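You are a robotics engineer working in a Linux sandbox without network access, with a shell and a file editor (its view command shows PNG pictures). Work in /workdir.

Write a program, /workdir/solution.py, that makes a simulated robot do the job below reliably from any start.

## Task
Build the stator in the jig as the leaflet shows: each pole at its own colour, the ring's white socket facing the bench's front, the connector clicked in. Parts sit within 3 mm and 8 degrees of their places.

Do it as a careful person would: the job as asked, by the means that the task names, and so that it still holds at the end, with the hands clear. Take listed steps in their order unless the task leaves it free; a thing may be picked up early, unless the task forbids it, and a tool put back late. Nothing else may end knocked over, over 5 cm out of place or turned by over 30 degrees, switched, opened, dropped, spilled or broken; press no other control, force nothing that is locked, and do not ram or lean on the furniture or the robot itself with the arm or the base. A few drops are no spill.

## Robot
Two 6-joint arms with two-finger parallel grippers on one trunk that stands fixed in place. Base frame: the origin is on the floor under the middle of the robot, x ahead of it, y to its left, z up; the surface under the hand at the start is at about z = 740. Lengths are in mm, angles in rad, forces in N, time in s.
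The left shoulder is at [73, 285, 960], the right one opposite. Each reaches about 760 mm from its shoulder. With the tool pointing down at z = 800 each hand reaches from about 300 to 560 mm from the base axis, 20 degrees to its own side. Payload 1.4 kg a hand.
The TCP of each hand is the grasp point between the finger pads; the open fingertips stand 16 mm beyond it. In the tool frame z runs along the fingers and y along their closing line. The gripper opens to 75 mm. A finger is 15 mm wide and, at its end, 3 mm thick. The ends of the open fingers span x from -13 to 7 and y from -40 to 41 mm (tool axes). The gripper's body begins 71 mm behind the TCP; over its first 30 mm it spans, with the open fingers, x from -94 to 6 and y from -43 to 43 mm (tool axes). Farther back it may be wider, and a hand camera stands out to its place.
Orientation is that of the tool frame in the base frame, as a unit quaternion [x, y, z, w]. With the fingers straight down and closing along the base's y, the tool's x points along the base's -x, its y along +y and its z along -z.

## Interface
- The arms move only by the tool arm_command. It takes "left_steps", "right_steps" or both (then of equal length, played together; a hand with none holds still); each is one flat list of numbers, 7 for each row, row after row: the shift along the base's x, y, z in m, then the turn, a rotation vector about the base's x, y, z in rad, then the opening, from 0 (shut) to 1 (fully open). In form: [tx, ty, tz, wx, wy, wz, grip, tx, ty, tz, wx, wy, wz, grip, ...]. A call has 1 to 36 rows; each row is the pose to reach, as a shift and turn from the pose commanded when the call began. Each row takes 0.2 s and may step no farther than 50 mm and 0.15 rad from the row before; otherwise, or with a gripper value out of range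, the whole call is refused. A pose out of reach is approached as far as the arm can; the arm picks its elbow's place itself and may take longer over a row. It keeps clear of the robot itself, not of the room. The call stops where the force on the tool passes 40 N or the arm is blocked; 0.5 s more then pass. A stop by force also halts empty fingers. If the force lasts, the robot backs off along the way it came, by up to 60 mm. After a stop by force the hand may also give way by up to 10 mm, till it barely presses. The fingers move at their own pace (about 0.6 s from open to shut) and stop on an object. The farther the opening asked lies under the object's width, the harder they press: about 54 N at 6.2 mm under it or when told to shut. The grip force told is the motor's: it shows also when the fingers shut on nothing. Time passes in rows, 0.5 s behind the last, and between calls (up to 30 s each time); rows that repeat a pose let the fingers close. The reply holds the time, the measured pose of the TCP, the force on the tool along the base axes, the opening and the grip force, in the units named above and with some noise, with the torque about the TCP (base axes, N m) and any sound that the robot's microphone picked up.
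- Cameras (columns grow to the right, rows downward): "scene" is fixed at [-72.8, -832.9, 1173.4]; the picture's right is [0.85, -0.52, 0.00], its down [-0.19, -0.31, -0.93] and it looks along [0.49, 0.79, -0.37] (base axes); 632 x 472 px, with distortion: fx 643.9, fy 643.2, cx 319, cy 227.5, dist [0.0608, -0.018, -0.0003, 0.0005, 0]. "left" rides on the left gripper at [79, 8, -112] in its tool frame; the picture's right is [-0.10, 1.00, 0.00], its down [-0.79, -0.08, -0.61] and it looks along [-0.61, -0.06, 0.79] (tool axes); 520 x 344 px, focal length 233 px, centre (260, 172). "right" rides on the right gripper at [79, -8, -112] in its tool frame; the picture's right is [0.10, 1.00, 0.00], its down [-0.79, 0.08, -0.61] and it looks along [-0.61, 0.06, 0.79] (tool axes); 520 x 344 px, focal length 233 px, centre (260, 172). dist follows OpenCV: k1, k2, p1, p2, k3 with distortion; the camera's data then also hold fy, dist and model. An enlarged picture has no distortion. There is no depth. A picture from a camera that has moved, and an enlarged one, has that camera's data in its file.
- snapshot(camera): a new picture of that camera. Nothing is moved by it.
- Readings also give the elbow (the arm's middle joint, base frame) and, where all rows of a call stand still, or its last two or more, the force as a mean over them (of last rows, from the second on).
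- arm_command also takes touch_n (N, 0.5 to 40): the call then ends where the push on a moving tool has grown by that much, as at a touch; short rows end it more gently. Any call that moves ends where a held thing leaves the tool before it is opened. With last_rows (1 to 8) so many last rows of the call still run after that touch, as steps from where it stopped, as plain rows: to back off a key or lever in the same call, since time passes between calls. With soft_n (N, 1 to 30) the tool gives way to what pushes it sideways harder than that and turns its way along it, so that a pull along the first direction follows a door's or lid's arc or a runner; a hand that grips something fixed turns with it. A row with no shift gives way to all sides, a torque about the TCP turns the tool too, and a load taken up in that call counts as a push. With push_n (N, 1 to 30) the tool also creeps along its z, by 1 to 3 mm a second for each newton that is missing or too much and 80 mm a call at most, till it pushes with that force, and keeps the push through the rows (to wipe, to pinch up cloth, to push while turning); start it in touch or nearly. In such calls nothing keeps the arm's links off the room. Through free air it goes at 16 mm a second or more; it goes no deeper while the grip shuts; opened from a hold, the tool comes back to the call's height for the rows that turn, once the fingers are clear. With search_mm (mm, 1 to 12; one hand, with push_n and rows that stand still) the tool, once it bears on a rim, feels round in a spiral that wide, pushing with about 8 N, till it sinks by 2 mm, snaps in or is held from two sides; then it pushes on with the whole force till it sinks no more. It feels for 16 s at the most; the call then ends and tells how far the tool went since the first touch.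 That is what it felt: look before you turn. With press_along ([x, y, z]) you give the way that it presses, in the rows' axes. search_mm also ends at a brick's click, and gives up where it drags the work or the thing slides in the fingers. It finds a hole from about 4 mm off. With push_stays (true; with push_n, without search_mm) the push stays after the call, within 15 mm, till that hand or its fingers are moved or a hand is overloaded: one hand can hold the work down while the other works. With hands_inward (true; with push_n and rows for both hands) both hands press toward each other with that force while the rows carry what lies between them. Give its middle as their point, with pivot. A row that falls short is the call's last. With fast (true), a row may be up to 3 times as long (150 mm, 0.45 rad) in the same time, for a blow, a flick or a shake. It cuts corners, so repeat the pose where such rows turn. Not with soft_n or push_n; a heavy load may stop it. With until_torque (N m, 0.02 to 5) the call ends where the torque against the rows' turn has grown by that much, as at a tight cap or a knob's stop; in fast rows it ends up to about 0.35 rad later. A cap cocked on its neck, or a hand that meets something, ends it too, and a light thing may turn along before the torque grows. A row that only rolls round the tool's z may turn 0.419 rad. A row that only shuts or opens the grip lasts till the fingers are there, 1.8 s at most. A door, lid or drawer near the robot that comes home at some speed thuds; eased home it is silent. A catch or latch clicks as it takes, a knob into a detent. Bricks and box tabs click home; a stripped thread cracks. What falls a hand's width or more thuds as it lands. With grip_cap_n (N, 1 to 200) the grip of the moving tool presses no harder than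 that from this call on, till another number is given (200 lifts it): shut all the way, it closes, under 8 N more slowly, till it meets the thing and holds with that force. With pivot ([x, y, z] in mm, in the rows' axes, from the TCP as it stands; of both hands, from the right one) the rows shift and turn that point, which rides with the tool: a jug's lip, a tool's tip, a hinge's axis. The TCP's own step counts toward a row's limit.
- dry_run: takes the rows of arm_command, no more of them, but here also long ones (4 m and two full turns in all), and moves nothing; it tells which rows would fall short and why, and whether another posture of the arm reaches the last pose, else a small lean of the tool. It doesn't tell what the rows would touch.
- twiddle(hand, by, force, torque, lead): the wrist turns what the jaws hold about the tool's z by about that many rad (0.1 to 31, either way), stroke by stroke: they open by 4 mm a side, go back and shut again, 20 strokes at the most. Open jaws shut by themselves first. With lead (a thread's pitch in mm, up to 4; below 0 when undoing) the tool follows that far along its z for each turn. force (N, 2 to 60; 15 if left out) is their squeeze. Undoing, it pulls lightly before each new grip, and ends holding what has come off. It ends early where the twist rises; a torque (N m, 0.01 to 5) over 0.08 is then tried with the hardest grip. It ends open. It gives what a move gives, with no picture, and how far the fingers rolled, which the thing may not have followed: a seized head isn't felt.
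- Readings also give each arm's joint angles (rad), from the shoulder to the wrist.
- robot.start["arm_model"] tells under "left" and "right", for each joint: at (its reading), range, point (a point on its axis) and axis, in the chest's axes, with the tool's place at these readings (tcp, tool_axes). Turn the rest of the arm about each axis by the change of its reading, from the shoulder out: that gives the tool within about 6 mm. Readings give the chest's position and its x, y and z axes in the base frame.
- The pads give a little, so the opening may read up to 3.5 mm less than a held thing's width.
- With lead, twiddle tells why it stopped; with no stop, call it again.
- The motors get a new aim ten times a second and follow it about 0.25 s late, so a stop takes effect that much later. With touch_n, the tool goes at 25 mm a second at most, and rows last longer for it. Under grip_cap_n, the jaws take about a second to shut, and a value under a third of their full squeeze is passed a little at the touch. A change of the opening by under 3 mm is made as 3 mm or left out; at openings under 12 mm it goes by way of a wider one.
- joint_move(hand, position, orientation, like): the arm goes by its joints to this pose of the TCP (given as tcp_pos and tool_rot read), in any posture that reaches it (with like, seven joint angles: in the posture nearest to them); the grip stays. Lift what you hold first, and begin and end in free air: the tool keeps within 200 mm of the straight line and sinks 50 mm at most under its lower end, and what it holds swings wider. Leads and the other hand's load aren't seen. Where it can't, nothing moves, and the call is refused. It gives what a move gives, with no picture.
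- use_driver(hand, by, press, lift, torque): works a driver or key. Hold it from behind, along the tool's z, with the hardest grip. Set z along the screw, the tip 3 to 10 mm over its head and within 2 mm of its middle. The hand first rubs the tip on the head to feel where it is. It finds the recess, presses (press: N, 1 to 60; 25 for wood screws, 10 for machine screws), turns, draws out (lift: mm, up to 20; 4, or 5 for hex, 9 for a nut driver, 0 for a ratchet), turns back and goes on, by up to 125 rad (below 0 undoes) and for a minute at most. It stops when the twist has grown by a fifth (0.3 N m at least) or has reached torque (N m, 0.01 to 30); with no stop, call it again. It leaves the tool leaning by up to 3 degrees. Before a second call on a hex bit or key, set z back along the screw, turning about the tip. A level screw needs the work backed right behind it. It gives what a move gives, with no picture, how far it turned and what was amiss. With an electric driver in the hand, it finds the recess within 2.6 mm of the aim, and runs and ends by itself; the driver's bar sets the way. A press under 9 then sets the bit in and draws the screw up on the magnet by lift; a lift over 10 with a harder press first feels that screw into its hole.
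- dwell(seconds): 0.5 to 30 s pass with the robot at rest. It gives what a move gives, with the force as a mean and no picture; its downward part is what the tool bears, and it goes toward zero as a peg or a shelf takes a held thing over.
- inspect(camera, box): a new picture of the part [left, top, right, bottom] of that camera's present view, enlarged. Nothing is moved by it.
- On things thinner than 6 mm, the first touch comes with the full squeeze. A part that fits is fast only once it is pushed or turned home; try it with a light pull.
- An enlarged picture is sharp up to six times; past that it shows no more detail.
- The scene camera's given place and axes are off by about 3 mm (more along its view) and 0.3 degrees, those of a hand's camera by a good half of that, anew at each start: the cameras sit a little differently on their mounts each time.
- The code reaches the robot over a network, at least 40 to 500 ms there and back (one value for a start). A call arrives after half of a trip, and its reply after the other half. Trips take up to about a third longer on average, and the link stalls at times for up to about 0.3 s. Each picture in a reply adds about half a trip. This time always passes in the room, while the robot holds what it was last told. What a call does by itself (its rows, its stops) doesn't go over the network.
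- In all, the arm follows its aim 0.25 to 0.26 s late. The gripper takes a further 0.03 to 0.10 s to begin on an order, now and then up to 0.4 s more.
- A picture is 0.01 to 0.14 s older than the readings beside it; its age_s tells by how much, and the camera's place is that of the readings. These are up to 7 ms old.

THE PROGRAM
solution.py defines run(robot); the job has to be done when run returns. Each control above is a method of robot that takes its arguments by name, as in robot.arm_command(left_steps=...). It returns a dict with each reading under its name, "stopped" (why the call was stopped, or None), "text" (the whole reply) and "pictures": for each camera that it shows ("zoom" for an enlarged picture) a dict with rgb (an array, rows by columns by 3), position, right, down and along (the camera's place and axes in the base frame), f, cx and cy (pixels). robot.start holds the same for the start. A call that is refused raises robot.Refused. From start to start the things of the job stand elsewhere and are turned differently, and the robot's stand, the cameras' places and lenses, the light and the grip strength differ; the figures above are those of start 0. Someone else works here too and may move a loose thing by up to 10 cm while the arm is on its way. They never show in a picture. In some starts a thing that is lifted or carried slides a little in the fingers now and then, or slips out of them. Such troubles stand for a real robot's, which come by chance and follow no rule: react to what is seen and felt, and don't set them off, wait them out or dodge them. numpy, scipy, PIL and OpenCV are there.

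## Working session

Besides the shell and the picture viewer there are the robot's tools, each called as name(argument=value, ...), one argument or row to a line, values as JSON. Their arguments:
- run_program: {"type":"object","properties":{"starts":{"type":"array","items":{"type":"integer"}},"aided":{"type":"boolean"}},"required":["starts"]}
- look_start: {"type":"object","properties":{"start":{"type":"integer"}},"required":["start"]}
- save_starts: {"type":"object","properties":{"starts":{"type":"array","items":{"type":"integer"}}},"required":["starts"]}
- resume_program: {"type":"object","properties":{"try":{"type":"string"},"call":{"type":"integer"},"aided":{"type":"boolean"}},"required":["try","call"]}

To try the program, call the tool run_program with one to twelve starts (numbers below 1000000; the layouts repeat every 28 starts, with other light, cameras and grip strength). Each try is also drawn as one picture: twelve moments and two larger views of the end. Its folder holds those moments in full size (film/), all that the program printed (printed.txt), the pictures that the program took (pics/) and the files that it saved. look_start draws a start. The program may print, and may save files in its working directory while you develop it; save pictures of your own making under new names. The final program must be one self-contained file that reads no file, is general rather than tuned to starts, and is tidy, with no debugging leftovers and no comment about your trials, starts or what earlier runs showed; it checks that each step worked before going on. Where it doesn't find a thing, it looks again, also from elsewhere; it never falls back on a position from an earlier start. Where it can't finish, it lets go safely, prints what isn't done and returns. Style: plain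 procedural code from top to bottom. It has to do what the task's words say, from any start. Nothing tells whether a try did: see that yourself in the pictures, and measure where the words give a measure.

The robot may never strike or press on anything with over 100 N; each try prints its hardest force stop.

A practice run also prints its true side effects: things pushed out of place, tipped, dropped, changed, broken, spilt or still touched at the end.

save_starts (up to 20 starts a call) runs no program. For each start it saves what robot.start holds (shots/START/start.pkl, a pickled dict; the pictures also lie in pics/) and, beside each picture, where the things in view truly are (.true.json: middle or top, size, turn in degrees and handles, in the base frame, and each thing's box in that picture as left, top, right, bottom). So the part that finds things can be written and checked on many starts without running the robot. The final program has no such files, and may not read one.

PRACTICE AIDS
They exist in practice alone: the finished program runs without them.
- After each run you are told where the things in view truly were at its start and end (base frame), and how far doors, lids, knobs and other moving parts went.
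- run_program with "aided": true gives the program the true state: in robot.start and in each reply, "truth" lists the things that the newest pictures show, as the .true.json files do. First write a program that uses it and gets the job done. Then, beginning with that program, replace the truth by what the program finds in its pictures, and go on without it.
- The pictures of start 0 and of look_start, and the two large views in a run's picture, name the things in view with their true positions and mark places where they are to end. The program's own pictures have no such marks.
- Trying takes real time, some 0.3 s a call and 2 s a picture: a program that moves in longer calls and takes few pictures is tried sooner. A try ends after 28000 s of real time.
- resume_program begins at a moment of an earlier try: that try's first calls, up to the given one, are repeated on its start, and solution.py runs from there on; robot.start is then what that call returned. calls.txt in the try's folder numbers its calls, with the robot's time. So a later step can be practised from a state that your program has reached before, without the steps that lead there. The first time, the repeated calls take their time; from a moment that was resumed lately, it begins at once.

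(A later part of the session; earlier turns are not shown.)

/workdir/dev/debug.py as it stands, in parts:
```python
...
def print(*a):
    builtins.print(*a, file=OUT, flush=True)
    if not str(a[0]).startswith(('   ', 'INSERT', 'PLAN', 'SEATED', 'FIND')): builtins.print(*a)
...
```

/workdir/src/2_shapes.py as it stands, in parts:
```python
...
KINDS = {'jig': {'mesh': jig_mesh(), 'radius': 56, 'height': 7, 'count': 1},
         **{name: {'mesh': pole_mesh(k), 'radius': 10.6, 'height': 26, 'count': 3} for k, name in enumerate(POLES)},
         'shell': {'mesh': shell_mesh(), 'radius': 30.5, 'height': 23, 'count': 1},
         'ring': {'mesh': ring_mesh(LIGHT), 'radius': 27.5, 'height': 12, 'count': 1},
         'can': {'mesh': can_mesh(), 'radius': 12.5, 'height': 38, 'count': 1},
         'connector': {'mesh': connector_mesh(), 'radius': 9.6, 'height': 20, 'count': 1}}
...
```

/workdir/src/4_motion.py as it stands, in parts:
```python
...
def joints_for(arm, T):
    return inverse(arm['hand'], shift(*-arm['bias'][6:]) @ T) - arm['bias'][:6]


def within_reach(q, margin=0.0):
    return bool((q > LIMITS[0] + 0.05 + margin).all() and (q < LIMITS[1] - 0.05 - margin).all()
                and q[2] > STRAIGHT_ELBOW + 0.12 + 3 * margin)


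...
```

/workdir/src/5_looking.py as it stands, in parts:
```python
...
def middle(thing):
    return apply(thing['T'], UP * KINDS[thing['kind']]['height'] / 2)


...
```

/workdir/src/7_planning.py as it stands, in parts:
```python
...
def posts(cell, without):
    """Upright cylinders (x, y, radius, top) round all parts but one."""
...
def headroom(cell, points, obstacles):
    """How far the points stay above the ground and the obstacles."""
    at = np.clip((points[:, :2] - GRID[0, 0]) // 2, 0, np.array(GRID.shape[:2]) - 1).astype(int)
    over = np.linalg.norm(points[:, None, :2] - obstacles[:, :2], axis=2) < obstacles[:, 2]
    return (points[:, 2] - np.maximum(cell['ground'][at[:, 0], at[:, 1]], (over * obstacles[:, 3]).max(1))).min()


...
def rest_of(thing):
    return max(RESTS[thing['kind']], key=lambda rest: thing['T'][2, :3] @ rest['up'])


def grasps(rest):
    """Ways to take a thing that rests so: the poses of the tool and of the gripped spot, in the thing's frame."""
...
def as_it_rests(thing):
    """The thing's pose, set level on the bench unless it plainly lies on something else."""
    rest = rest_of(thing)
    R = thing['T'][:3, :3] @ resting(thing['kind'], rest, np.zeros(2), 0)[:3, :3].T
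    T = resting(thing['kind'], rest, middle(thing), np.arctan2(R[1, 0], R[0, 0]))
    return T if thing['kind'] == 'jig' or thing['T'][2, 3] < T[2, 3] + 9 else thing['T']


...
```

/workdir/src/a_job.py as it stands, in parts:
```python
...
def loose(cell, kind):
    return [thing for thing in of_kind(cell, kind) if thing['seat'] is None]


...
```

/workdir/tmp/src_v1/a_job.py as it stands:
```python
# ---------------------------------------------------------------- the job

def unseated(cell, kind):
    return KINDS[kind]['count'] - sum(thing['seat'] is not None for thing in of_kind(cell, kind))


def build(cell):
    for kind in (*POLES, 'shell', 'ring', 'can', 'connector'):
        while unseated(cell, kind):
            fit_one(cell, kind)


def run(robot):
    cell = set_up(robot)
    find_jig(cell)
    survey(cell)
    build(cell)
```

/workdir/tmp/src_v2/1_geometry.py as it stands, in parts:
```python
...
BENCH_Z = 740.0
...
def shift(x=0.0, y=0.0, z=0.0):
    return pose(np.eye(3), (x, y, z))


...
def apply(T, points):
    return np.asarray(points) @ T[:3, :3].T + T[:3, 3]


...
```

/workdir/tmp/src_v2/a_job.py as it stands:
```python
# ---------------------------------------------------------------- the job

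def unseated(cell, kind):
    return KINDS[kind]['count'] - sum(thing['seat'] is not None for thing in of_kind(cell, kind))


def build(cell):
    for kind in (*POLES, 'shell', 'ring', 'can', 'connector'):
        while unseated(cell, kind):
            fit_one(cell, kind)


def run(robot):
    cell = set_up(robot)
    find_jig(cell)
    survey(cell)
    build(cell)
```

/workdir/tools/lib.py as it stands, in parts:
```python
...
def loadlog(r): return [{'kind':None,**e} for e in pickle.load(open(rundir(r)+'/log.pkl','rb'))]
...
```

```bash
cd /workdir && cat src/9_handling.py src/a_job.py
```

```text
# ---------------------------------------------------------------- picking and fitting

GRIP_FORCE, HARDEST_PUSH = 25, 33
# The way into its seat for each kind, as (outward, above) in the seat's frame: stations to pass, and the mouth,
# where it meets the rim; how closely to line up there (mm and rad); and the height to let go at.
WAYS = {**{name: {'stations': [(8, 37), (6, 13)], 'mouth': (0.3, 6), 'slack': [0.6, 0.35, 1.5, 0.02, 0.03, 0.025],
                  'let go': height} for name, height in zip(POLES, (3, 4.5, 4.5))},
        'shell': {'stations': [(0, 32)], 'mouth': (0, 19), 'slack': [0.5, 0.5, 1.8, 0.02, 0.02, 0.1], 'let go': 2.5},
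        'ring': {'stations': [(0, 17)], 'mouth': (0, 4), 'slack': [0.5, 0.5, 1.8, 0.02, 0.02, 0.025], 'let go': 1.8},
        'can': {'stations': [(0, 44)], 'mouth': (0, 26), 'slack': [0.5, 0.5, 1.8, 0.018, 0.018, 0.1], 'let go': 3},
        'connector': {'stations': [(0, 27), (0, 13)], 'mouth': (0, 4), 'slack': [0.5, 0.45, 1.8, 0.03, 0.03, 0.025],
                      'let go': 1.2}}
HOVER = 3.2


def close_in(arm, now, goal, scale):
    """One move toward the goal, of a frame that rides with the tool. Tells whether it was there already."""
    if np.abs(scale @ offset(goal, now)).max() < 1:
        return True
    if near(now, goal, [8, 8, 8, 0.04, 0.04, 0.08]):
        tap(arm, now, goal, scale)
    else:
        glide(arm, goal @ inv(now) @ tool_pose(arm))
    return False


def reach_round(cell, arm, thing, grasp):
    """Lowers the open fingers round the thing. Tells whether they got there."""
    rider = inv(grasp['tool']) @ grasp['spot']
    for height, slack in ((grasp['depth'] + 5, [3, 2, 3, 0.04, 0.04, 0.06]), (0, [1.3, 1.2, 0.7, 0.035, 0.035, 0.04])):
        for attempt in range(16):
            goal = shift(z=height) @ thing['T'] @ grasp['spot']
            if close_in(arm, tool_pose(arm) @ rider, goal, gauge(goal, slack) / (1 + attempt / 12)):
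                break
            if not sight_thing(cell, arm, thing, 6) and not sight_thing(cell, arm, thing, 14):
                return False
        else:
            return False
    return True


def rise(arm, height):
    glide(arm, shift(z=height) @ tool_pose(arm))


def holds(arm, grasp):
    return grasp['width'] - 4.5 < arm['gap'] < grasp['width'] + 3


def let_go(arm, grasp, room=7):
    arm['load'] = None
    set_opening(arm, grasp['width'] + room)
    rise(arm, grasp['depth'] + 16)


def take_hold(cell, arm, thing, grasp):
    """Shuts the fingers on the thing. Tells whether they hold it."""
    take_turn(cell, arm)
    arm['opening'] = grasp['gap']
    travel(cell, arm, shift(z=grasp['depth'] + 24) @ as_it_rests(thing) @ grasp['tool'])
    if on_jig(cell, thing):
        sight_jig(cell, arm)
    if not sight_thing(cell, arm, thing, 20) or not reach_round(cell, arm, thing, grasp):
        rise(arm, 20)
        return False
    set_opening(arm, 0, grip_cap_n=GRIP_FORCE)
    thing['in hand'] = inv(tool_pose(arm)) @ thing['T']
    arm['load'], arm['grasp'] = thing, grasp
    if not holds(arm, grasp):
        let_go(arm, grasp)
    return bool(arm['load'])


def pick(cell, arm, thing, grasp):
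    """Takes the thing up. Tells whether the hand holds it."""
    if take_hold(cell, arm, thing, grasp):
        rise(arm, 12)
        if not holds(arm, grasp) or not sight_load(cell, arm):
            let_go(arm, grasp)
    return bool(arm['load'])


def host_of(cell, thing):
    return of_kind(cell, 'ring' if thing['kind'] == 'connector' else 'jig')[0]


def watch(cell, arm, grasp):
    """Looks where the held thing is against what it goes into. Tells whether it saw both."""
    seen, host = holds(arm, grasp) and sight_load(cell, arm) and sight_jig(cell, arm), host_of(cell, arm['load'])
    if seen and host is not cell['jig']:
        sight_thing(cell, arm, host, 3)
    return seen


def steer(cell, arm, grasp, place, slack, tries, hover=0.0):
    """Brings the held thing to where the shoulder alone would lower it onto the goal, that far above it.
    Tells whether it is still in sight."""
    for attempt in range(tries):
        now, goal = arm['load']['T'], host_of(cell, arm['load'])['T'] @ place
        slant = levers(arm, now)[:, 1]
        slant /= slant[2]
        shear = np.eye(6)
        shear[:, 2] = 2 * shear[:, 2] - slant
        if close_in(arm, now, nudged(goal, hover * slant), gauge(goal, slack) @ shear / (1 + attempt / 14)):
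            break
        if not watch(cell, arm, grasp):
            return False
    return True


def dip(arm, depth):
    """Lowers the held thing by the shoulder alone, whose arc is known better than any move of several joints."""
    shoulder = np.eye(6)[1]
    q = arm['q'] - shoulder * depth / levers(arm, arm['load']['T'])[2, 1]
    lead = friction(arm, DRAG, q, shoulder)
    play(arm, [arm['q'], q + 0.6 * lead, q + lead, q + lead, q])


def insert(cell, arm, seat, grasp):
    """Takes the held thing into its seat, deep enough to let go. Tells whether it is in."""
    thing = arm['load']
    way = WAYS[thing['kind']]
    host = host_of(cell, thing)
    place = inv(host['T']) @ seat
    stations = [place @ shift(out, 0, above) for out, above in way['stations']]
    if not travel(cell, arm, host['T'] @ stations[0] @ inv(thing['in hand'])) or not watch(cell, arm, grasp):
        return False
    for station in stations:
        if not steer(cell, arm, grasp, station, np.maximum(way['slack'], [2.5, 1.8, 4, 0.02, 0.02, 0.04]), 6):
            return False
    out, rim = way['mouth']
    for attempt in range(9):
        aside = rz(2.4 * attempt)[0] * 0.3 * np.sqrt(attempt) * ((3, 0.5, 0) if thing['kind'] == 'connector' else 1)
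        if not steer(cell, arm, grasp, place @ shift(*aside + (out, 0, rim)), way['slack'], 16, HOVER):
            return False
        seat = host['T'] @ place
        dip(arm, (thing['T'] - seat)[2, 3] - rim + 3)
        stalls, height = 0, rim
        while stalls < 2:
            if not watch(cell, arm, grasp):
                return False
            before, height = height, (thing['T'] - seat)[2, 3]
            stalls += before - height < 0.7
            if height < way['let go']:
                return True
            if stalls < 2:
                glide(arm, seat @ shift(out, 0, max(height - 7, -3)) @ inv(thing['in hand']), 4)
        if thing['kind'] in POLES and height < way['mouth'][1] - 0.9:
            return True
        rim = min(height, way['mouth'][1])
    return False


def set_down(cell, arm, goal, grasp):
    """Stands the held thing on the bench and lets go."""
    tool = goal @ inv(arm['load']['in hand'])
    if travel(cell, arm, shift(z=16) @ tool) and holds(arm, grasp) and sight_load(cell, arm):
        tool = goal @ inv(arm['load']['in hand'])
        glide(arm, shift(z=9) @ tool)
        glide(arm, shift(z=-6) @ tool, 3)
    let_go(arm, grasp, 16)


def put_aside(cell, arm, grasp):
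    """Gets rid of whatever the hand still holds, at a free place on the bench."""
    thing = arm['load']
    if not holds(arm, grasp):
        return let_go(arm, grasp)
    stops = [resting(thing['kind'], grasp['rest'], place, yaw)
             for place in free_places(cell, thing, 9) for yaw in np.radians(range(0, 360, 30))]
    obstacles = posts(cell, thing)
    set_down(cell, arm, min(stops, key=lambda stop: effort(cell, arm, stop, grasp, 'open', obstacles)), grasp)


def push(arm):
    """Pushes the held thing straight down, ever harder, till it is heard to snap in. Tells whether it was."""
    set_opening(arm, 0, grip_cap_n=2 * GRIP_FORCE)
    q, lead = arm['q'], -levers(arm, arm['load']['T'])[2] / STIFFNESS
    for force in range(8, 44, 4):
        reply = play(arm, [q + lead * (force - 2)] + [q + lead * force] * 3)
        heard = any(sound in reply['text'] for sound in ('snap', 'click'))
        if heard or reply['stopped'] or reply[arm['hand'] + '_ft_force'][2] > HARDEST_PUSH:
            break
    play(arm, np.linspace(arm['aim'], arm['q'], 6))
    return heard


# ---------------------------------------------------------------- the job

def loose(cell, kind):
    return [thing for thing in of_kind(cell, kind) if thing['seat'] is None]


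def seats_for(cell, kind):
    """The poses that would do for the next part of this kind; for the connector, before it is clicked in."""
    jig = cell['jig']['T']
    if kind in POLES:
        taken = [thing['seat'] for thing in of_kind(cell, kind) if thing['seat'] is not None]
        pockets = [jig @ pocket(k) for k in range(POLES.index(kind), 9, 3)]
        return [T for T in pockets if all(apart(T, other) > 5 for other in taken)]
    if kind == 'ring':
        return [max([jig @ pose(rz(k * np.pi / 2), 26 * UP) for k in range(4)], key=lambda T: T[0, 0])]
    if kind == 'connector':
        return [of_kind(cell, 'ring')[0]['T'] @ SOCKET @ pose(rz(turn), 2.4 * UP) for turn in (0, np.pi)]
    return [jig @ pose(rz(turn), {'shell': 7, 'can': 12}[kind] * UP) for turn in np.radians(range(0, 360, 30))]


def is_seated(cell, arm, thing, seat):
    """Looks whether the thing sits in its seat."""
    thing['T'] = seat
    slack = [3, 3, 1.8, 0.2, 0.2, 0.2] if thing['kind'] == 'connector' else [2.2, 2.2, 2, 0.1, 0.1, 0.1]
    return sight_thing(cell, arm, thing, 5) and near(thing['T'], seat, slack)


def view_jig(cell, arm):
    """Takes the camera to where it sees the whole jig."""
    return look_over(cell, arm, middle(cell['jig']), 250) or look_over(cell, arm, middle(cell['jig']))


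def make_move(cell, plan):
    """Carries out a plan. Tells whether the thing got to where it was meant to."""
    arm, thing, grasp, goal = plan['arm'], plan['thing'], plan['grasp'], plan['goal']
    if not pick(cell, arm, thing, grasp):
        return False
    if not plan['seat']:
        set_down(cell, arm, goal, grasp)
        return sight_thing(cell, arm, thing, 10)
    if not insert(cell, arm, goal, grasp):
        put_aside(cell, arm, grasp)
        return False
    let_go(arm, grasp)
    if any(look(cell, arm) and is_seated(cell, arm, thing, goal) for look in (sight_jig, view_jig)):
        thing['seat'] = goal
    return thing['seat'] is not None


def fit_one(cell, kind):
    """Gets one more part of this kind into the jig."""
    failures = 0
    for _ in range(10):
        plan = plan_move(cell, loose(cell, kind), seats_for(cell, kind))
        if np.isinf(plan['effort']):
            raise RuntimeError(f'no hand can get at the {kind}')
        if make_move(cell, plan):
            if plan['seat']:
                return
            continue
        failures += 1
        if not sight_thing(cell, plan['arm'], plan['thing'], 10):
            find_again(cell, plan['thing'])
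        if failures % 2 == 0:
            forget(cell, [thing for thing in cell['things'] if not on_jig(cell, thing)])
            survey(cell)
    raise RuntimeError(f'the {kind} would not go in')


def fit_all(cell, kinds):
    for kind in kinds:
        while loose(cell, kind):
            fit_one(cell, kind)


def out_of_place(cell, kinds):
    """Those fitted parts of these kinds that neither camera sees in their seats."""
    things = [thing for kind in kinds for thing in of_kind(cell, kind)]
    for arm in sorted(cell['arms'], key=lambda arm: apart(tool_pose(arm), cell['jig']['T'])):
        if things and view_jig(cell, arm):
            things = [thing for thing in things if not is_seated(cell, arm, thing, thing['seat'])]
    return things


def fit_poles(cell):
    """Fits the nine poles, and again any that the others have unsettled."""
    for _ in range(3):
        fit_all(cell, POLES)
        unsettled = out_of_place(cell, POLES)
        if not unsettled:
            return
        for thing in unsettled:
            thing['seat'] = None
    raise RuntimeError('the poles do not stay in their pockets')


def square_ring(cell, arm, grasp):
    """Turns the ring by the held connector till its socket faces the front."""
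    ring, thing = of_kind(cell, 'ring')[0], arm['load']
    for _ in range(8):
        turn = offset(ring['seat'], ring['T'])[5]
        if abs(turn) < 0.05:
            break
        goal = ring['T'] @ pose(rz(np.clip(turn, -0.07, 0.07))) @ inv(ring['T']) @ thing['T']
        tap(arm, thing['T'], goal, gauge(goal, [0.5, 0.4, 1, 0.03, 0.03, 0.03]))
        if not watch(cell, arm, grasp):
            break


def click_in(cell):
    """Takes the connector from above where it stands in the socket, and pushes it home."""
    thing = of_kind(cell, 'connector')[0]
    of_kind(cell, 'ring')[0]['mesh'] = ring_mesh(METAL)  # seen from low down, the socket is too shaded to look white
    for _ in range(4):
        fit_all(cell, ['connector'])
        plan = easiest(cell, thing, [thing['T']])
        arm, grasp = plan['arm'], plan['grasp']
        if np.isfinite(plan['effort']) and take_hold(cell, arm, thing, grasp):
            heard, seen = push(arm), watch(cell, arm, grasp)
            height = (thing['T'] - seats_for(cell, 'connector')[0])[2, 3]
            if seen:
                square_ring(cell, arm, grasp)
            thing['seat'] = thing['T'] if heard or height < 1.5 else None
            let_go(arm, grasp)
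            if heard or (seen and height < -0.8):
                return
    raise RuntimeError('the connector would not click in')


def build(cell):
    fit_poles(cell)
    fit_all(cell, ['shell', 'ring', 'can'])
    click_in(cell)
    amiss = out_of_place(cell, ['ring', 'can', 'connector'])
    if amiss:
        raise RuntimeError('out of place at the last look: ' + ', '.join(thing['kind'] for thing in amiss))


def withdraw(cell):
    for arm in cell['arms']:
        with contextlib.suppress(arm['robot'].Refused):
            if arm['load']:
                put_aside(cell, arm, arm['grasp'])
            park(cell, arm)


def run(robot):
    cell = set_up(robot)
    try:
        find_jig(cell)
        survey(cell)
        build(cell)
        print('The stator is built.')
    except (RuntimeError, robot.Refused) as trouble:
        undone = [kind for kind in KINDS if kind != 'jig' and (loose(cell, kind) or kind in missing(cell))]
        print(f"Not finished: {trouble}. Not fitted: {', '.join(undone) or 'nothing'}.")
    withdraw(cell)
```

```bash
cd /workdir && cat dev/debug.py; cat mk.sh; ls tools; cat tools/lib.py tools/see.py tools/seg.sh tools/ov.sh tools/resume.py tools/ed.py
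```

```text
# ======== development hooks
import pickle, time, traceback
np.set_printoptions(precision=2, suppress=True, linewidth=200)
LOG = []; NPIC = [0]; CALLS = [0]
def deg(o): return np.r_[o[:3], np.degrees(o[3:])]
def draw(view, mesh, T, others=(), s=1.5, txt=''):
    im = cv2.resize(np.clip(view['rgb'], 0, 255).astype(np.uint8), None, fx=s, fy=s, interpolation=cv2.INTER_CUBIC)
    l = outline(view, mesh, T, others)
    if len(l['points']):
        uv = project(view, apply(T, l['points']))[0]; px, cl = trace(view, l, T, 2)
        for u, p, c in zip(uv, px, cl):
            ok = c > 0.15 and np.linalg.norm(u - p) < 1.2
            cv2.circle(im, tuple(int(x) for x in np.rint((u + .5) * s - .5)), 1, (0, 255, 0) if ok else (255, 0, 255), -1)
    cv2.putText(im, txt, (4, 14), 0, 0.5, (255, 255, 0), 1, 16)
    return im
_measure, _play, _tap, _follow, _make_view = measure, play, tap, follow, make_view
LAST = {}
def make_view(picture, gain, T):
    NPIC[0] += 1
    LAST['pic'] = dict(n=NPIC[0], jpg=cv2.imencode('.jpg', picture['rgb'][..., ::-1], [1, 95, cv2.IMWRITE_JPEG_SAMPLING_FACTOR, cv2.IMWRITE_JPEG_SAMPLING_FACTOR_444])[1], f=picture['f'], cx=picture['cx'], cy=picture['cy'], gain=np.array(gain), T=T.copy(), call=CALLS[0])
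    LOG.append(dict(kind='pic', **LAST['pic']))
    return _make_view(picture, gain, T)
def measure(cell, arm, thing, guesses, search, doubt, level=True):
    T0 = thing['T'].copy()
    T, q = _measure(cell, arm, thing, guesses, search, doubt, level); RES.clear()
    LOG.append(dict(kind='measure', n=NPIC[0], what=thing['kind'], T0=T0, guesses=guesses, T=T, q=q, search=search, doubt=doubt, level=level, tool=tool_pose(arm), gap=arm['gap'], hand=arm['hand'], joints=arm['q'].copy(), bias=arm['bias'].copy(), held=thing is arm['load'],
                    others=[(t['kind'], t['T'].copy()) for t in cell['things'] if t is not thing and apart(t['T'], T0) < 160]))
    print(f"    #{NPIC[0]} {thing['kind']} q={q:.2f}", deg(offset(T, T0)), ('in hand', (inv(tool_pose(arm)) @ T)[:3, 3]) if thing is arm['load'] else '')
    return T, q
def play(arm, aims, **o):
    q0 = arm['q'].copy(); r = _play(arm, aims, **o)
    LOG.append(dict(kind='play', hand=arm['hand'], q0=q0, aims=np.array(aims), q=arm['q'].copy(), kick=arm['kick'].copy(), f=r[arm['hand'] + '_ft_force'], gap=arm['gap'], t=r['t'], call=CALLS[0]))
    extra = [l for l in r['text'].split('\n') if not l.startswith(('t:', 'left', 'right', 'chest'))]
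    if r['stopped'] or extra: print('  !! call', CALLS[0], extra)
    return r
def tap(arm, now, goal, slack):
    q0 = arm['q'].copy(); r = _tap(arm, now, goal, slack)
    print(f'   tap c{CALLS[0]} miss', deg(gauge(goal, np.ones(6)) @ offset(goal, now)), 'want', np.rint((LOG[-1]['aims'][-1] - q0) * 1e3), 'got', np.rint((arm['q'] - q0) * 1e3), 'gap', arm['gap'])
    return r
def follow(arm, path):
    r = _follow(arm, path)
    print(f"   move c{CALLS[0]} t={LOG[-1]['t']} {arm['hand']} rows", len(path), 'to', tool_pose(arm)[:3, 3], 'err', np.rint((arm['q'] - path[-1]) * 1e3), (tool_pose(arm) - tool_pose(arm, path[-1]))[:3, 3], 'gap', arm['gap'])
    return r
_dip = dip
def dip(arm, depth):
    q0 = arm['q'].copy(); _dip(arm, depth); print(f'   dip c{CALLS[0]}', round(depth, 1), np.rint((arm['q'] - q0) * 1e3))
_insert, _watch = insert, watch
def insert(cell, arm, seat, grasp):
    LAST['seat'] = inv(host_of(cell, arm['load'])['T']) @ seat; r = _insert(cell, arm, seat, grasp); print(f'INSERT c{CALLS[0]}', r); return r
def watch(cell, arm, grasp):
    r = _watch(cell, arm, grasp); print(f'     at #{NPIC[0]}', deg(offset(inv(host_of(cell, arm['load'])['T'] @ LAST['seat']) @ arm['load']['T'], np.eye(4))), '' if r else 'LOST'); return r
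_plan_move, _is_seated, _identify, _fit_one = plan_move, is_seated, identify, fit_one
def plan_move(cell, things, seats):
    t = time.time(); p = _plan_move(cell, things, seats); th = p['thing']
    print(f"PLAN c{CALLS[0]}", th['kind'], middle(th), 'up', th['T'][2, :3], p['arm']['hand'], 'seat' if p['seat'] else 'bench', p['goal'][:3, 3], 'effort', round(p['effort'], 2), 'z', (as_it_rests(th) @ p['grasp']['tool'])[:3, 2], (p['goal'] @ p['grasp']['tool'])[:3, 2], 'q', joints_for(p['arm'], p['goal'] @ p['grasp']['tool']), round(time.time() - t, 1))
    return p
def is_seated(cell, arm, thing, seat):
    before = deg(offset(inv(seat) @ thing['T'], np.eye(4)))
    r = _is_seated(cell, arm, thing, seat); print(f'SEATED c{CALLS[0]}', thing['kind'], r, 'released at', before, 'now', deg(offset(inv(seat) @ thing['T'], np.eye(4)))); return r
_identify_jig, _best_fit = identify_jig, best_fit
RES = []
def best_fit(*a):
    r = _best_fit(*a); RES.append(r); return r
def note(cell, arm, kind, place, r):
    print(f'    #{NPIC[0]} identify', kind, place, r is not None, np.array([q for T, q in RES]))
    T, q = max(RES, key=lambda x: x[1]); RES.clear()
    if T is not None:
        LOG.append(dict(kind='measure', n=NPIC[0], what=kind, place=place, T=T, q=q, tool=tool_pose(arm), gap=arm['gap'], hand=arm['hand'], joints=arm['q'].copy(), bias=arm['bias'].copy(), others=[(t['kind'], t['T'].copy()) for t in cell['things'] if apart(t['T'], T) < 160 and not (kind == 'jig' == t['kind'])]))
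    return r
def identify(cell, arm, kind, place): return note(cell, arm, kind, place, _identify(cell, arm, kind, place))
def identify_jig(cell, arm, place): return note(cell, arm, 'jig', place, _identify_jig(cell, arm, place))
def snap(cell):
    return pickle.dumps(dict(cell, bare=cell['bare'].astype(np.float16), ground=cell['ground'].astype(np.float16), arms=[{k: v for k, v in a.items() if k not in ('robot', 'grasp')} for a in cell['arms']]))
def checkpoint(cell, kind):
    import zlib
    LOG.append(dict(kind='state', call=CALLS[0], next=kind, cell=zlib.compress(snap(cell))))
def fit_one(cell, kind):
    checkpoint(cell, kind)
    return _fit_one(cell, kind)
_find_again, _survey = find_again, survey
def find_again(cell, thing):
    print(f'FIND c{CALLS[0]} again', thing['kind'], middle(thing)); _find_again(cell, thing); print(f'FIND c{CALLS[0]} found', middle(cell['things'][-1]), cell['things'][-1]['T'][2, :3])
def survey(cell):
    print(f'FIND c{CALLS[0]} survey'); _survey(cell); print(f'FIND c{CALLS[0]} surveyed', [(t['kind'][:3], *np.rint(middle(t)).astype(int).tolist()) for t in cell['things']])
class Counter:
    def __init__(self, robot): self.r = robot
    def __getattr__(self, k):
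        a = getattr(self.r, k)
        if k in ('arm_command', 'inspect', 'snapshot', 'dwell', 'dry_run', 'joint_move'): CALLS[0] += 1
        return a
_run = run
import builtins
OUT = open('full.txt', 'w')
def print(*a):
    builtins.print(*a, file=OUT, flush=True)
    if not str(a[0]).startswith(('   ', 'INSERT', 'PLAN', 'SEATED', 'FIND')): builtins.print(*a)
def run(robot):
    t = time.time(); c = time.process_time()
    try: _run(Counter(robot))
    except Exception: print(traceback.format_exc()[-600:])
    print('wall', round(time.time() - t), 'cpu', round(time.process_time() - c), 'calls', CALLS[0])
    pickle.dump(LOG, open('log.pkl', 'wb'))
#!/bin/sh
cd /workdir && cat src/*.py "$@" dev/debug.py > solution.py && python3 -c "exec(open('solution.py').read())"
ed.py
ident.py
lib.py
mont.py
ov.sh
plot.py
resume.py
see.py
seg.sh
showlog.py
tapfit.py
tapfit2.py
trackjig.py
import os; os.environ["OPENBLAS_NUM_THREADS"]="1"
import sys, glob, pickle, time; sys.path[:0]=['/workdir/tools']
from plot import panel, grid as pgrid
for _f in sorted(glob.glob('/workdir/src/*.py')): exec(compile(open(_f).read(),_f,'exec'))
np.set_printoptions(precision=2,suppress=True,linewidth=190)
_d=open('/workdir/dev/debug.py').read(); exec(_d[_d.index('def deg'):_d.index('_measure, _play')])
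def rundir(r): return sorted(glob.glob(f'/workdir/runs/{r}*' if '_' not in r else f'/workdir/runs/{r.replace("_","_start") if "start" not in r else r}'))[0]
def loadlog(r): return [{'kind':None,**e} for e in pickle.load(open(rundir(r)+'/log.pkl','rb'))]
def topic(e): return dict(rgb=cv2.imdecode(e['jpg'],1)[...,::-1],f=e['f'],cx=e['cx'],cy=e['cy'])
def toview(e): return make_view(topic(e),e['gain'],e['T'])
def others_of(m): return [moved(finger_mesh(m['gap']),m['tool'])]+[moved(KINDS[k]['mesh'],T) for k,T in m['others']]
exec(open('/workdir/tools/lib.py').read())
L=loadlog(sys.argv[1]); cols=int(sys.argv[2]); s=float(sys.argv[3])
P={e['n']:e for e in L if e['kind']=='pic'}; M={e['n']:e for e in L if e['kind']=='measure'}
ns=[]
for a in sys.argv[4:]:
    if a=='whole': ns+=[n for n in P if P[n]['f']<240]
    elif '-' in a: x,y=map(int,a.split('-')); ns+=range(x,y+1)
    else: ns.append(a)
ims=[]
for n in ns:
    raw=str(n).endswith('r'); n=int(str(n).rstrip('r'))
    v=toview(P[n])
    if n in M and not raw: m=M[n]; ims.append(draw(v,KINDS[m['what']]['mesh'],m['T'],others_of(m),s,f"{n} {m['what']} {m['q']:.2f}"))
    else:
        im=cv2.resize(np.clip(topic(P[n])['rgb']*P[n]['gain'],0,255).astype(np.uint8),None,fx=s,fy=s,interpolation=cv2.INTER_CUBIC); cv2.putText(im,str(n),(4,14),0,0.5,(255,255,0),1,16); ims.append(im)
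pgrid(ims,cols,'/workdir/tmp/a.png')
#!/bin/bash
# run, first call, last call
f=$(ls -d /workdir/runs/${1/_/_start}* | head -1)/full.txt
awk -v a=$2 -v b=$3 '{ if (match($0,/ c[0-9]+ /)) { c=substr($0,RSTART+2,RLENGTH-3)+0 } if (c>=a && c<=b) print }' $f | sed -E 's/\. / /g; s/\.\]/]/g; s/ +/ /g; s/\[ /[/g; s/array//; s/\(.in hand., /H/; s/[()]//g' | cut -c1-${4:-150}
#!/bin/bash
f=$(ls -d /workdir/runs/${1/_/_start} | head -1)/full.txt
grep -E '^(PLAN|INSERT|SEATED|FIND|  !!)' $f | sed -E 's/\. / /g; s/\.\]/]/g; s/ +/ /g; s/\[ /[/g; s/([0-9]{2,})\.[0-9]+/\1/g; s/ pole//; s/ up \[[^]]* 1 ?\]//; s/ q \[.*//' | grep -v 'INSERT.*True' | sed -E 's/(SEATED.*True) released at \[[^ ]+ [^ ]+ ([^ ]+).*/\1 \2/' | cut -c1-${2:-150}
import sys,glob,pickle,base64
# run, call -> dev/resume.py holding the cell at that call
L=pickle.load(open(sorted(glob.glob(f'/workdir/runs/{sys.argv[1]}*'))[0]+'/log.pkl','rb'))
S=[e for e in L if e.get('kind')=='state']; print([(e['call'],e['next']) for e in S])
if len(sys.argv)>2:
    e=[e for e in S if e['call']==int(sys.argv[2])][0]
    open('/workdir/dev/resume.py','w').write(f"""
def restore(robot):
    import base64, zlib
    cell = pickle.loads(zlib.decompress(base64.b64decode({base64.b64encode(e['cell'])!r})))
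    cell['bare'] = cell['bare'].astype(float); cell['ground'] = cell['ground'].astype(float); CALLS[0] = {e['call']}
    for arm in cell['arms']:
        arm['robot'] = robot; take_reading(arm, robot.start); hold_here(arm)
    return cell
def run(robot):
    build(restore(robot))
""")
def sub(p,*pairs):
    s=open(p).read()
    for a,b in pairs:
        assert s.count(a)==1,(p,a,s.count(a)); s=s.replace(a,b)
    open(p,'w').write(s)
def cut(p,a,b,new):
    s=open(p).read(); i=s.index(a); j=s.index(b,i) if b else len(s); open(p,'w').write(s[:i]+new+s[j:])
```

```bash
cd /workdir && cat >> tools/lib.py <<'E'
import zlib
def states(r): return [e for e in loadlog(r) if e['kind']=='state']
def tocell(e):
    c=pickle.loads(zlib.decompress(e['cell'])); c['bare']=c['bare'].astype(float); c['ground']=c['ground'].astype(float); return c
def plan_img(cell,s=2):
    g=cell['ground']-BENCH_Z
    im=np.dstack([np.clip(g*4,0,255),cell['bare']*160,np.clip(g*1,0,255)]).astype(np.uint8)
    im=cv2.resize(im,None,fx=s,fy=s,interpolation=cv2.INTER_NEAREST)
    for t in cell['things']:
        m=middle(t); c=(int((m[1]+640)/2*s),int((m[0]-100)/2*s)); cv2.circle(im,c,int(KINDS[t['kind']]['radius']/2*s),(255,255,255),1)
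    im=np.ascontiguousarray(im[::-1,::-1])
    for t in cell['things']:
        m=middle(t); c=(im.shape[1]-int((m[1]+640)/2*s),im.shape[0]-int((m[0]-100)/2*s))
        if t['seat'] is None: cv2.putText(im,t['kind'][:3],(c[0]+6,c[1]),0,0.35,(255,255,0),1,16)
    return im
E
cat > tmp/p1.py <<'E'
exec(open('/workdir/tools/lib.py').read())
ims=[]
for r in ('023_7','023_2'):
    S=states(r); e=S[-1]; cell=tocell(e); kind=e['next']; print(r,e['call'],kind)
    ims.append(plan_img(cell,1.4))
    for thing in loose(cell,kind):
        print(middle(thing),thing['T'][:3,:3])
        rest=rest_of(thing); T=as_it_rests(thing); ob=posts(cell,thing)
        for arm in cell['arms']:
            print(arm['hand'])
            out=[]
            for g in grasps(rest):
                tool=T@g['tool']; q=joints_for(arm,tool)
                out.append(f"{int(within_reach(q,0.1))}{int(within_reach(joints_for(arm, shift(z=35) @ tool), 0.06))}:{headroom(cell,apply(T,g['open']),ob):.0f}")
            print(' '.join(out))
pgrid(ims,1,'/workdir/tmp/a.png')
E
python3 tmp/p1.py; tools/ov.sh 023_7
```

```text
023_7 121 red pole
[595.47  87.65 751.64] [[-0.94 -0.34 -0.  ]
 [ 0.34 -0.94 -0.01]
 [-0.   -0.01  1.  ]]
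left
00:18 00:18 00:18 00:18 00:18 00:18 00:18 00:18 00:18 00:18 00:18 00:18 00:18 00:15 00:10 00:5 00:-0 00:-6 00:18 00:18 00:18 00:18 00:18 00:18 00:18 00:18 00:18 00:18 00:17 00:13 00:2 00:-2 00:-6 00:-10 00:-14 00:-18
right
11:18 00:18 00:18 00:18 00:18 00:18 00:18 00:18 00:18 00:18 00:18 00:18 00:18 00:15 00:10 00:5 00:-0 00:-6 00:18 00:18 00:18 00:18 00:18 00:18 00:18 00:18 00:18 00:18 00:17 00:13 00:2 00:-2 00:-6 00:-10 00:-14 00:-18
023_2 604 connector
[ 600.08 -218.44  744.78] [[-0.01  1.    0.04]
 [ 0.01 -0.04  1.  ]
 [ 1.    0.01 -0.01]]
left
00:2 00:2 00:2 00:2 00:2 00:2 00:2 00:2 00:2 00:2 00:2 00:2 00:2 00:2 00:2 00:2 00:2 00:2 00:2 00:2 00:2 00:2 00:2 00:2 00:2 00:2 00:2 00:2 00:2 00:2 00:2 00:2 00:2 00:2 00:2 00:-4
right
00:2 00:2 00:2 00:2 00:2 00:2 00:2 00:2 00:2 00:2 00:2 00:2 00:2 00:2 00:2 00:2 00:2 00:2 00:2 00:2 00:2 00:2 00:2 00:2 00:2 00:2 00:2 00:2 00:2 00:2 00:2 00:2 00:2 00:2 00:2 00:-4
FIND c35 survey
FIND c57 surveyed [('jig', 504, 17, 758), ('red', 456, 79, 752), ('red', 595, 88, 752), ('red', 585, 189, 752), ('yel', 408, 76, 752), ('yel', 490, 14
PLAN c57 red [456 78 752] left seat [484 17 754 ] effort 1.5 z [-0 -0.26 -0.97] [-0.01 -0.26 -0.97]
SEATED c87 red True 2.97
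PLAN c87 red [585 188 751] left seat [515 33 754 ] effort 2.31 z [0.26 -0.33 -0.91] [0.35 -0.23 -0.91]
SEATED c121 red True -0.55
PLAN c121 red [595 87 751] right bench [448 114 740] effort 18 z [0.26 0.72 -0.64] [0.38 0.66 -0.64]
FIND c126 again red [595 87 751]
FIND c130 found [576 100 755] [0.02 -0.04 1 ]
PLAN c130 red [576 100 755] right bench [448 114 740] effort 13 z [0.26 0.72 -0.64] [0.38 0.66 -0.64]
FIND c137 survey
FIND c173 surveyed [('jig', 504, 17, 758), ('red', 483, 17, 766), ('red', 515, 34, 767), ('yel', 527, 92, 751), ('yel', 395, 60, 754), ('blu', 568, 26
PLAN c173 red [583 77 750] right bench [442 110 740] effort 12 z [0.26 0.72 -0.64] [0.38 0.66 -0.64]
FIND c177 again red [583 77 750]
FIND c181 found [578 100 757] [0.01 -0.04 1 ]
PLAN c181 red [578 100 757] right bench [442 110 740] effort 13 z [0.26 0.72 -0.64] [0.38 0.66 -0.64]
FIND c198 survey
FIND c233 surveyed [('jig', 504, 17, 758), ('red', 483, 17, 766), ('red', 515, 34, 767), ('yel', 540, 92, 753), ('yel', 407, 61, 755), ('blu', 584, 26
PLAN c233 red [593 79 751] right bench [450 114 740] effort 14 z [0.26 0.72 -0.64] [0.38 0.66 -0.64]
FIND c237 again red [593 79 751]
FIND c241 found [576 98 755 ] [0.02 -0.04 1 ]
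PLAN c241 red [576 98 755 ] left seat [513 -1.4 754 ] effort inf z [0.26 0.72 -0.64] [-0.68 -0.35 -0.64]
```

View /workdir/tmp/a.png

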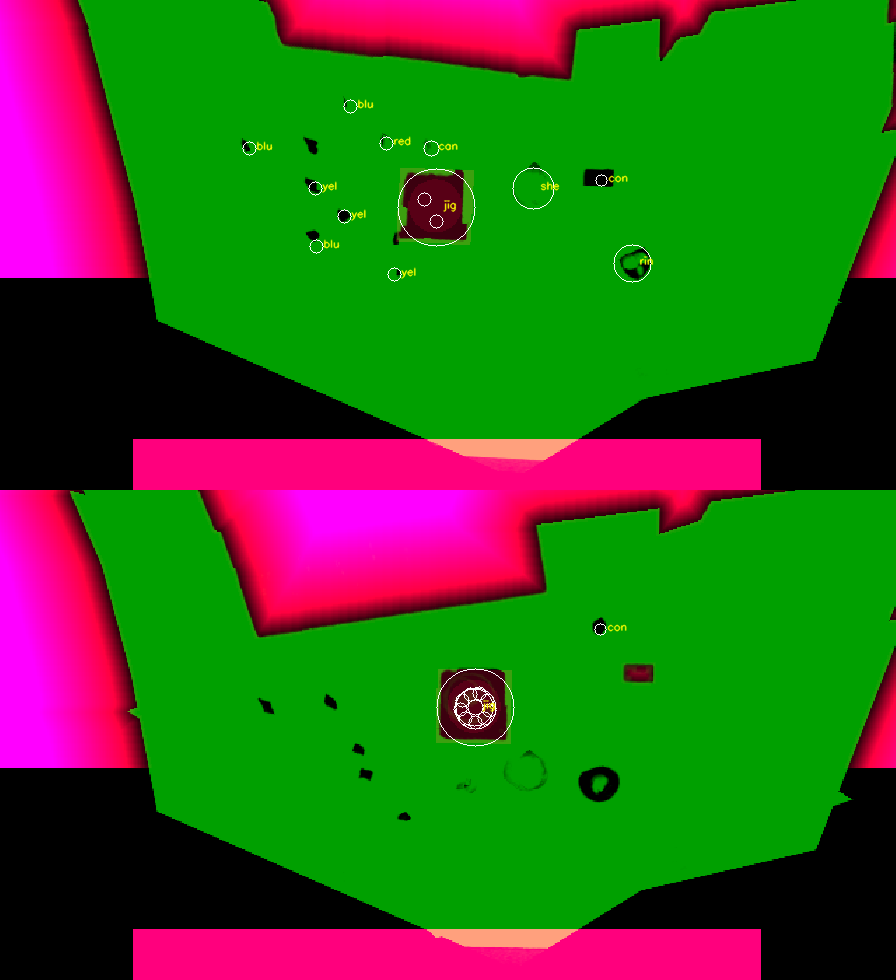

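```bash
cd /workdir && cat > tools/ins.py <<'E'
import sys,re,glob
for d in sorted(sum((glob.glob(f'/workdir/runs/{a}*') for a in sys.argv[1:]),[])):
    print(d.split('/')[-1]); out=[]
    for l in open(d+'/full.txt'):
        if l.startswith('PLAN'): c0=int(re.search(r'c(\d+)',l)[1]); dips=0; taps=0
        elif l.startswith('   dip'): dips+=1
        elif l.startswith('   tap'): taps+=1
        elif l.startswith('SEATED') and c0 is not None:
            a,b=[[float(x) for x in m.split()] for m in re.findall(r'\[([^\]]*)\]',l)]
            c=int(re.search(r'c(\d+)',l)[1])
            out.append(f"{l.split()[2][:3]} {c-c0}c {dips}d z{a[2]:.1f} t{(a[3]**2+a[4]**2)**.5:.0f}>{b[2]:.1f}{'' if 'True' in l else ' FAIL'}"); c0=None
    print('  '+' | '.join(out))
E
python3 tools/ins.py 023
```

```text
023_start1
  red 33c 1d z-1.1 t1>-0.7 | red 37c 1d z-0.6 t1>-0.9 | red 29c 1d z1.9 t1>-0.5 | yel 33c 1d z4.2 t1>-0.3 | yel 34c 1d z-0.5 t0>-0.1 | yel 51c 1d z-0.3 t1>-0.2 | blu 40c 1d z4.2 t1>0.1 | blu 188c 3d z4.3 t1>3.9 FAIL | blu 308c 5d z2.8 t1>-0.1
023_start10
  red 42c 1d z-0.7 t0>-0.5 | red 39c 1d z-0.7 t0>-0.7 | red 34c 1d z-0.6 t0>-0.6 | yel 31c 1d z3.6 t1>-0.3 | yel 37c 1d z2.6 t1>-0.5 | yel 51c 2d z2.7 t0>-0.3 | blu 32c 1d z4.3 t3>-0.0 | blu 39c 1d z4.2 t1>0.7 | blu 49c 1d z4.2 t0>-0.0 | she 38c 1d z0.6 t0>-1.1 | rin 28c 1d z1.4 t1>-1.4 | can 36c 1d z1.2 t0>-0.1 | con 48c 1d z0.1 t2>0.3
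023_start12
  red 49c 1d z2.9 t2>-0.3 | red 32c 1d z1.8 t1>-0.1 | red 55c 2d z1.2 t0>-0.4 | yel 49c 1d z-0.4 t0>-0.2 | yel 37c 1d z3.5 t9>0.0 FAIL
023_start2
  red 39c 1d z-0.5 t0>-0.2 | red 51c 1d z-0.2 t0>-0.3 | red 37c 1d z-0.8 t0>-0.6 | yel 47c 1d z0.3 t0>0.1 | yel 51c 1d z0.1 t0>-0.0 | yel 34c 1d z0.8 t2>-0.2 | blu 28c 1d z3.2 t2>0.3 | blu 52c 1d z1.2 t0>0.6 | blu 31c 1d z0.1 t0>0.3 | she 38c 1d z-0.3 t0>-1.1 | rin 28c 1d z0.2 t0>-1.2 | can 31c 1d z2.8 t0>-0.2
023_start4
  red 38c 1d z-0.7 t0>-0.9 | red 40c 1d z-0.0 t1>-0.6 | red 35c 1d z-0.7 t0>-0.8 | yel 28c 1d z2.9 t1>-0.3
023_start7
  red 30c 1d z3.0 t1>-0.7 | red 34c 1d z-0.6 t0>-0.4
```

```bash
cd /workdir && tools/ov.sh 023_12 | tail -8; tools/ov.sh 023_4 | tail -16
```

```text
PLAN c212 yellow [382 198 752] left seat [478 -50 754 ] effort 2.06 z [0.23 -0.36 -0.91] [0.28 -0.32 -0.91]
SEATED c261 yellow True -0.37
PLAN c261 yellow [580 123 751] left bench [330 68 740] effort 7.71 z [0.19 -0.38 -0.91] [-0 -0.42 -0.91]
PLAN c293 yellow [329 69 751] right seat [490 -16 754 ] effort 1.57 z [0 0.34 -0.94] [0.34 0.07 -0.94]
SEATED c330 yellow False released at [0.33 0.31 3.47 8.1 2.65 -1.09] now [0 0 0 0 0 0]
SEATED c334 yellow False released at [0 0 0 0 0 0] now [0 0 0 0 0 0]
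FIND c335 again yellow [490 -16 767 ]
FIND c360 survey
PLAN c237 yellow [455 108 746 ] up [0.34 0.94 -0 ] right bench [376 98 740] effort 9.26 z [0.44 0.64 -0.63] [0.63 -0.11 -0.77]
FIND c276 survey
FIND c311 surveyed [('jig', 451, 18, 758), ('red', 462, 1, 766), ('red', 461, 36, 766), ('yel', 437, 4, 767), ('red', 431, 17, 766), ('yel', 455, 109,
PLAN c311 yellow [574 137 753] right seat [446 37 754 ] effort 8.61 z [0.22 0.73 -0.64] [0.75 0.17 -0.64]
PLAN c320 yellow [455 108 746] up [0.34 0.94 -0 ] right bench [376 98 740] effort 9.24 z [0.44 0.64 -0.63] [0.63 -0.11 -0.77]
FIND c329 survey
FIND c363 surveyed [('jig', 451, 18, 758), ('red', 462, 1, 766), ('red', 461, 36, 766), ('yel', 437, 4, 767), ('red', 431, 17, 766), ('yel', 456, 109,
PLAN c363 yellow [574 137 752] right seat [446 37 754 ] effort 8.68 z [0.22 0.73 -0.64] [0.75 0.17 -0.64]
PLAN c372 yellow [455 108 746] up [0.34 0.94 -0 ] right bench [378 98 740] effort 9.24 z [0.44 0.64 -0.63] [0.63 -0.11 -0.77]
FIND c381 survey
FIND c415 surveyed [('jig', 451, 18, 758), ('red', 462, 1, 766), ('red', 461, 36, 766), ('yel', 437, 4, 767), ('red', 431, 17, 766), ('yel', 456, 109,
PLAN c415 yellow [574 137 751] right seat [446 37 754 ] effort 8.56 z [0.22 0.73 -0.64] [0.75 0.17 -0.64]
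PLAN c424 yellow [455 108 746] up [0.34 0.94 -0 ] right bench [378 98 740] effort 9.23 z [0.44 0.64 -0.63] [0.63 -0.11 -0.77]
FIND c435 survey
FIND c469 surveyed [('jig', 451, 18, 758), ('red', 462, 1, 766), ('red', 461, 36, 766), ('yel', 437, 4, 767), ('red', 431, 17, 766), ('yel', 455, 109,
PLAN c469 yellow [574 136 752] right seat [446 37 754 ] effort 8.52 z [0.23 0.73 -0.64] [0.75 0.17 -0.64]
```

```bash
cd /workdir && tools/seg.sh 023_12 318 340 140 | cut -c1-140
```

```text
 dip c320 6.0 [3 2 11 0 0 0]
 #185 yellow pole q=0.83 [0.09 0.03 -0.03 0.04 -0.12 0.06] H[9.76, 0.48, 37.72]
 #186 jig q=0.82 [-1.14 1.1 -0.9 0 0.08 0.15] 
 at #186 [-0.98 2.62 5.81 0.19 2 -0.74] 
 move c323 t=401.8 right rows 4 to [488.6 -17 797.4] err [1 -7 -10 10 6 1] [1.84 0.7 5.78] gap 13.3
 #187 yellow pole q=0.37 [0.13 1.02 0.67 0.68 0.62 -1.1 ] H[9.21, 1.45, 37.19]
 #188 yellow pole q=0.93 [-1.7 -1.17 -0.69 -4.02 7.88 -1.17] H[11.79, -0.32, 37.72]
 #189 jig q=0.80 [0.73 -0.48 0.43 0.1 -0.06 -0.16] 
 at #189 [0.33 0.31 3.47 8.1 2.65 -1.09] 
INSERT c326 True
 move c328 t=406.4 right rows 5 to [486.78 -17.29 815.7 ] err [-2 3 3 0 -2 -2] [-0.69 -1.41 -2.26] gap 21.2
 #190 jig q=0.82 [0.11 -0.02 0.75 -0 -0.02 0.09] 
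 #191 yellow pole q=0.26 [2.2 6.29 4.25 -0.03 0.02 -0.19] 
SEATED c330 yellow pole False released at [0.33 0.31 3.47 8.1 2.65 -1.09] now [0 0 0 0 0 0]
 move c331 t=409.6 right rows 7 to [485.51 -36.53 869.39] err [0 0 5 -5 2 3] [0.16 -0.1 -1.56] gap 75.0
 #193 identify jig [494 -38 760] True [0.86]
 #194 yellow pole q=0.25 [3.95 4.48 0.99 -0.01 0.06 -1.66] 
SEATED c334 yellow pole False released at [0 0 0 0 0 0] now [0 0 0 0 0 0]
 #195 yellow pole q=0.43 [2.06 3.42 5.87 -0.05 0.14 -0.1 ] 
FIND c335 again yellow pole [490.06 -16.97 767 ]
 move c336 t=414.0 right rows 5 to [452.88 -27.29 935.63] err [-1 -7 5 -5 -0 2] [0.56 -0.06 1.82] gap 75.0
 #197 identify jig [496 -38 760] True [0.86]
 move c339 t=417.6 right rows 5 to [496.67 -33.74 924.87] err [0 3 -6 10 -2 2] [-1.44 -0.33 -0.43] gap 75.0
 #199 identify jig [720 -244 760] False [0.15]
```

```bash
cd /workdir && python3 tools/see.py 023_12 3 0.85 185 188 189r 190r 191r 194r
```

```text
(no output)
```

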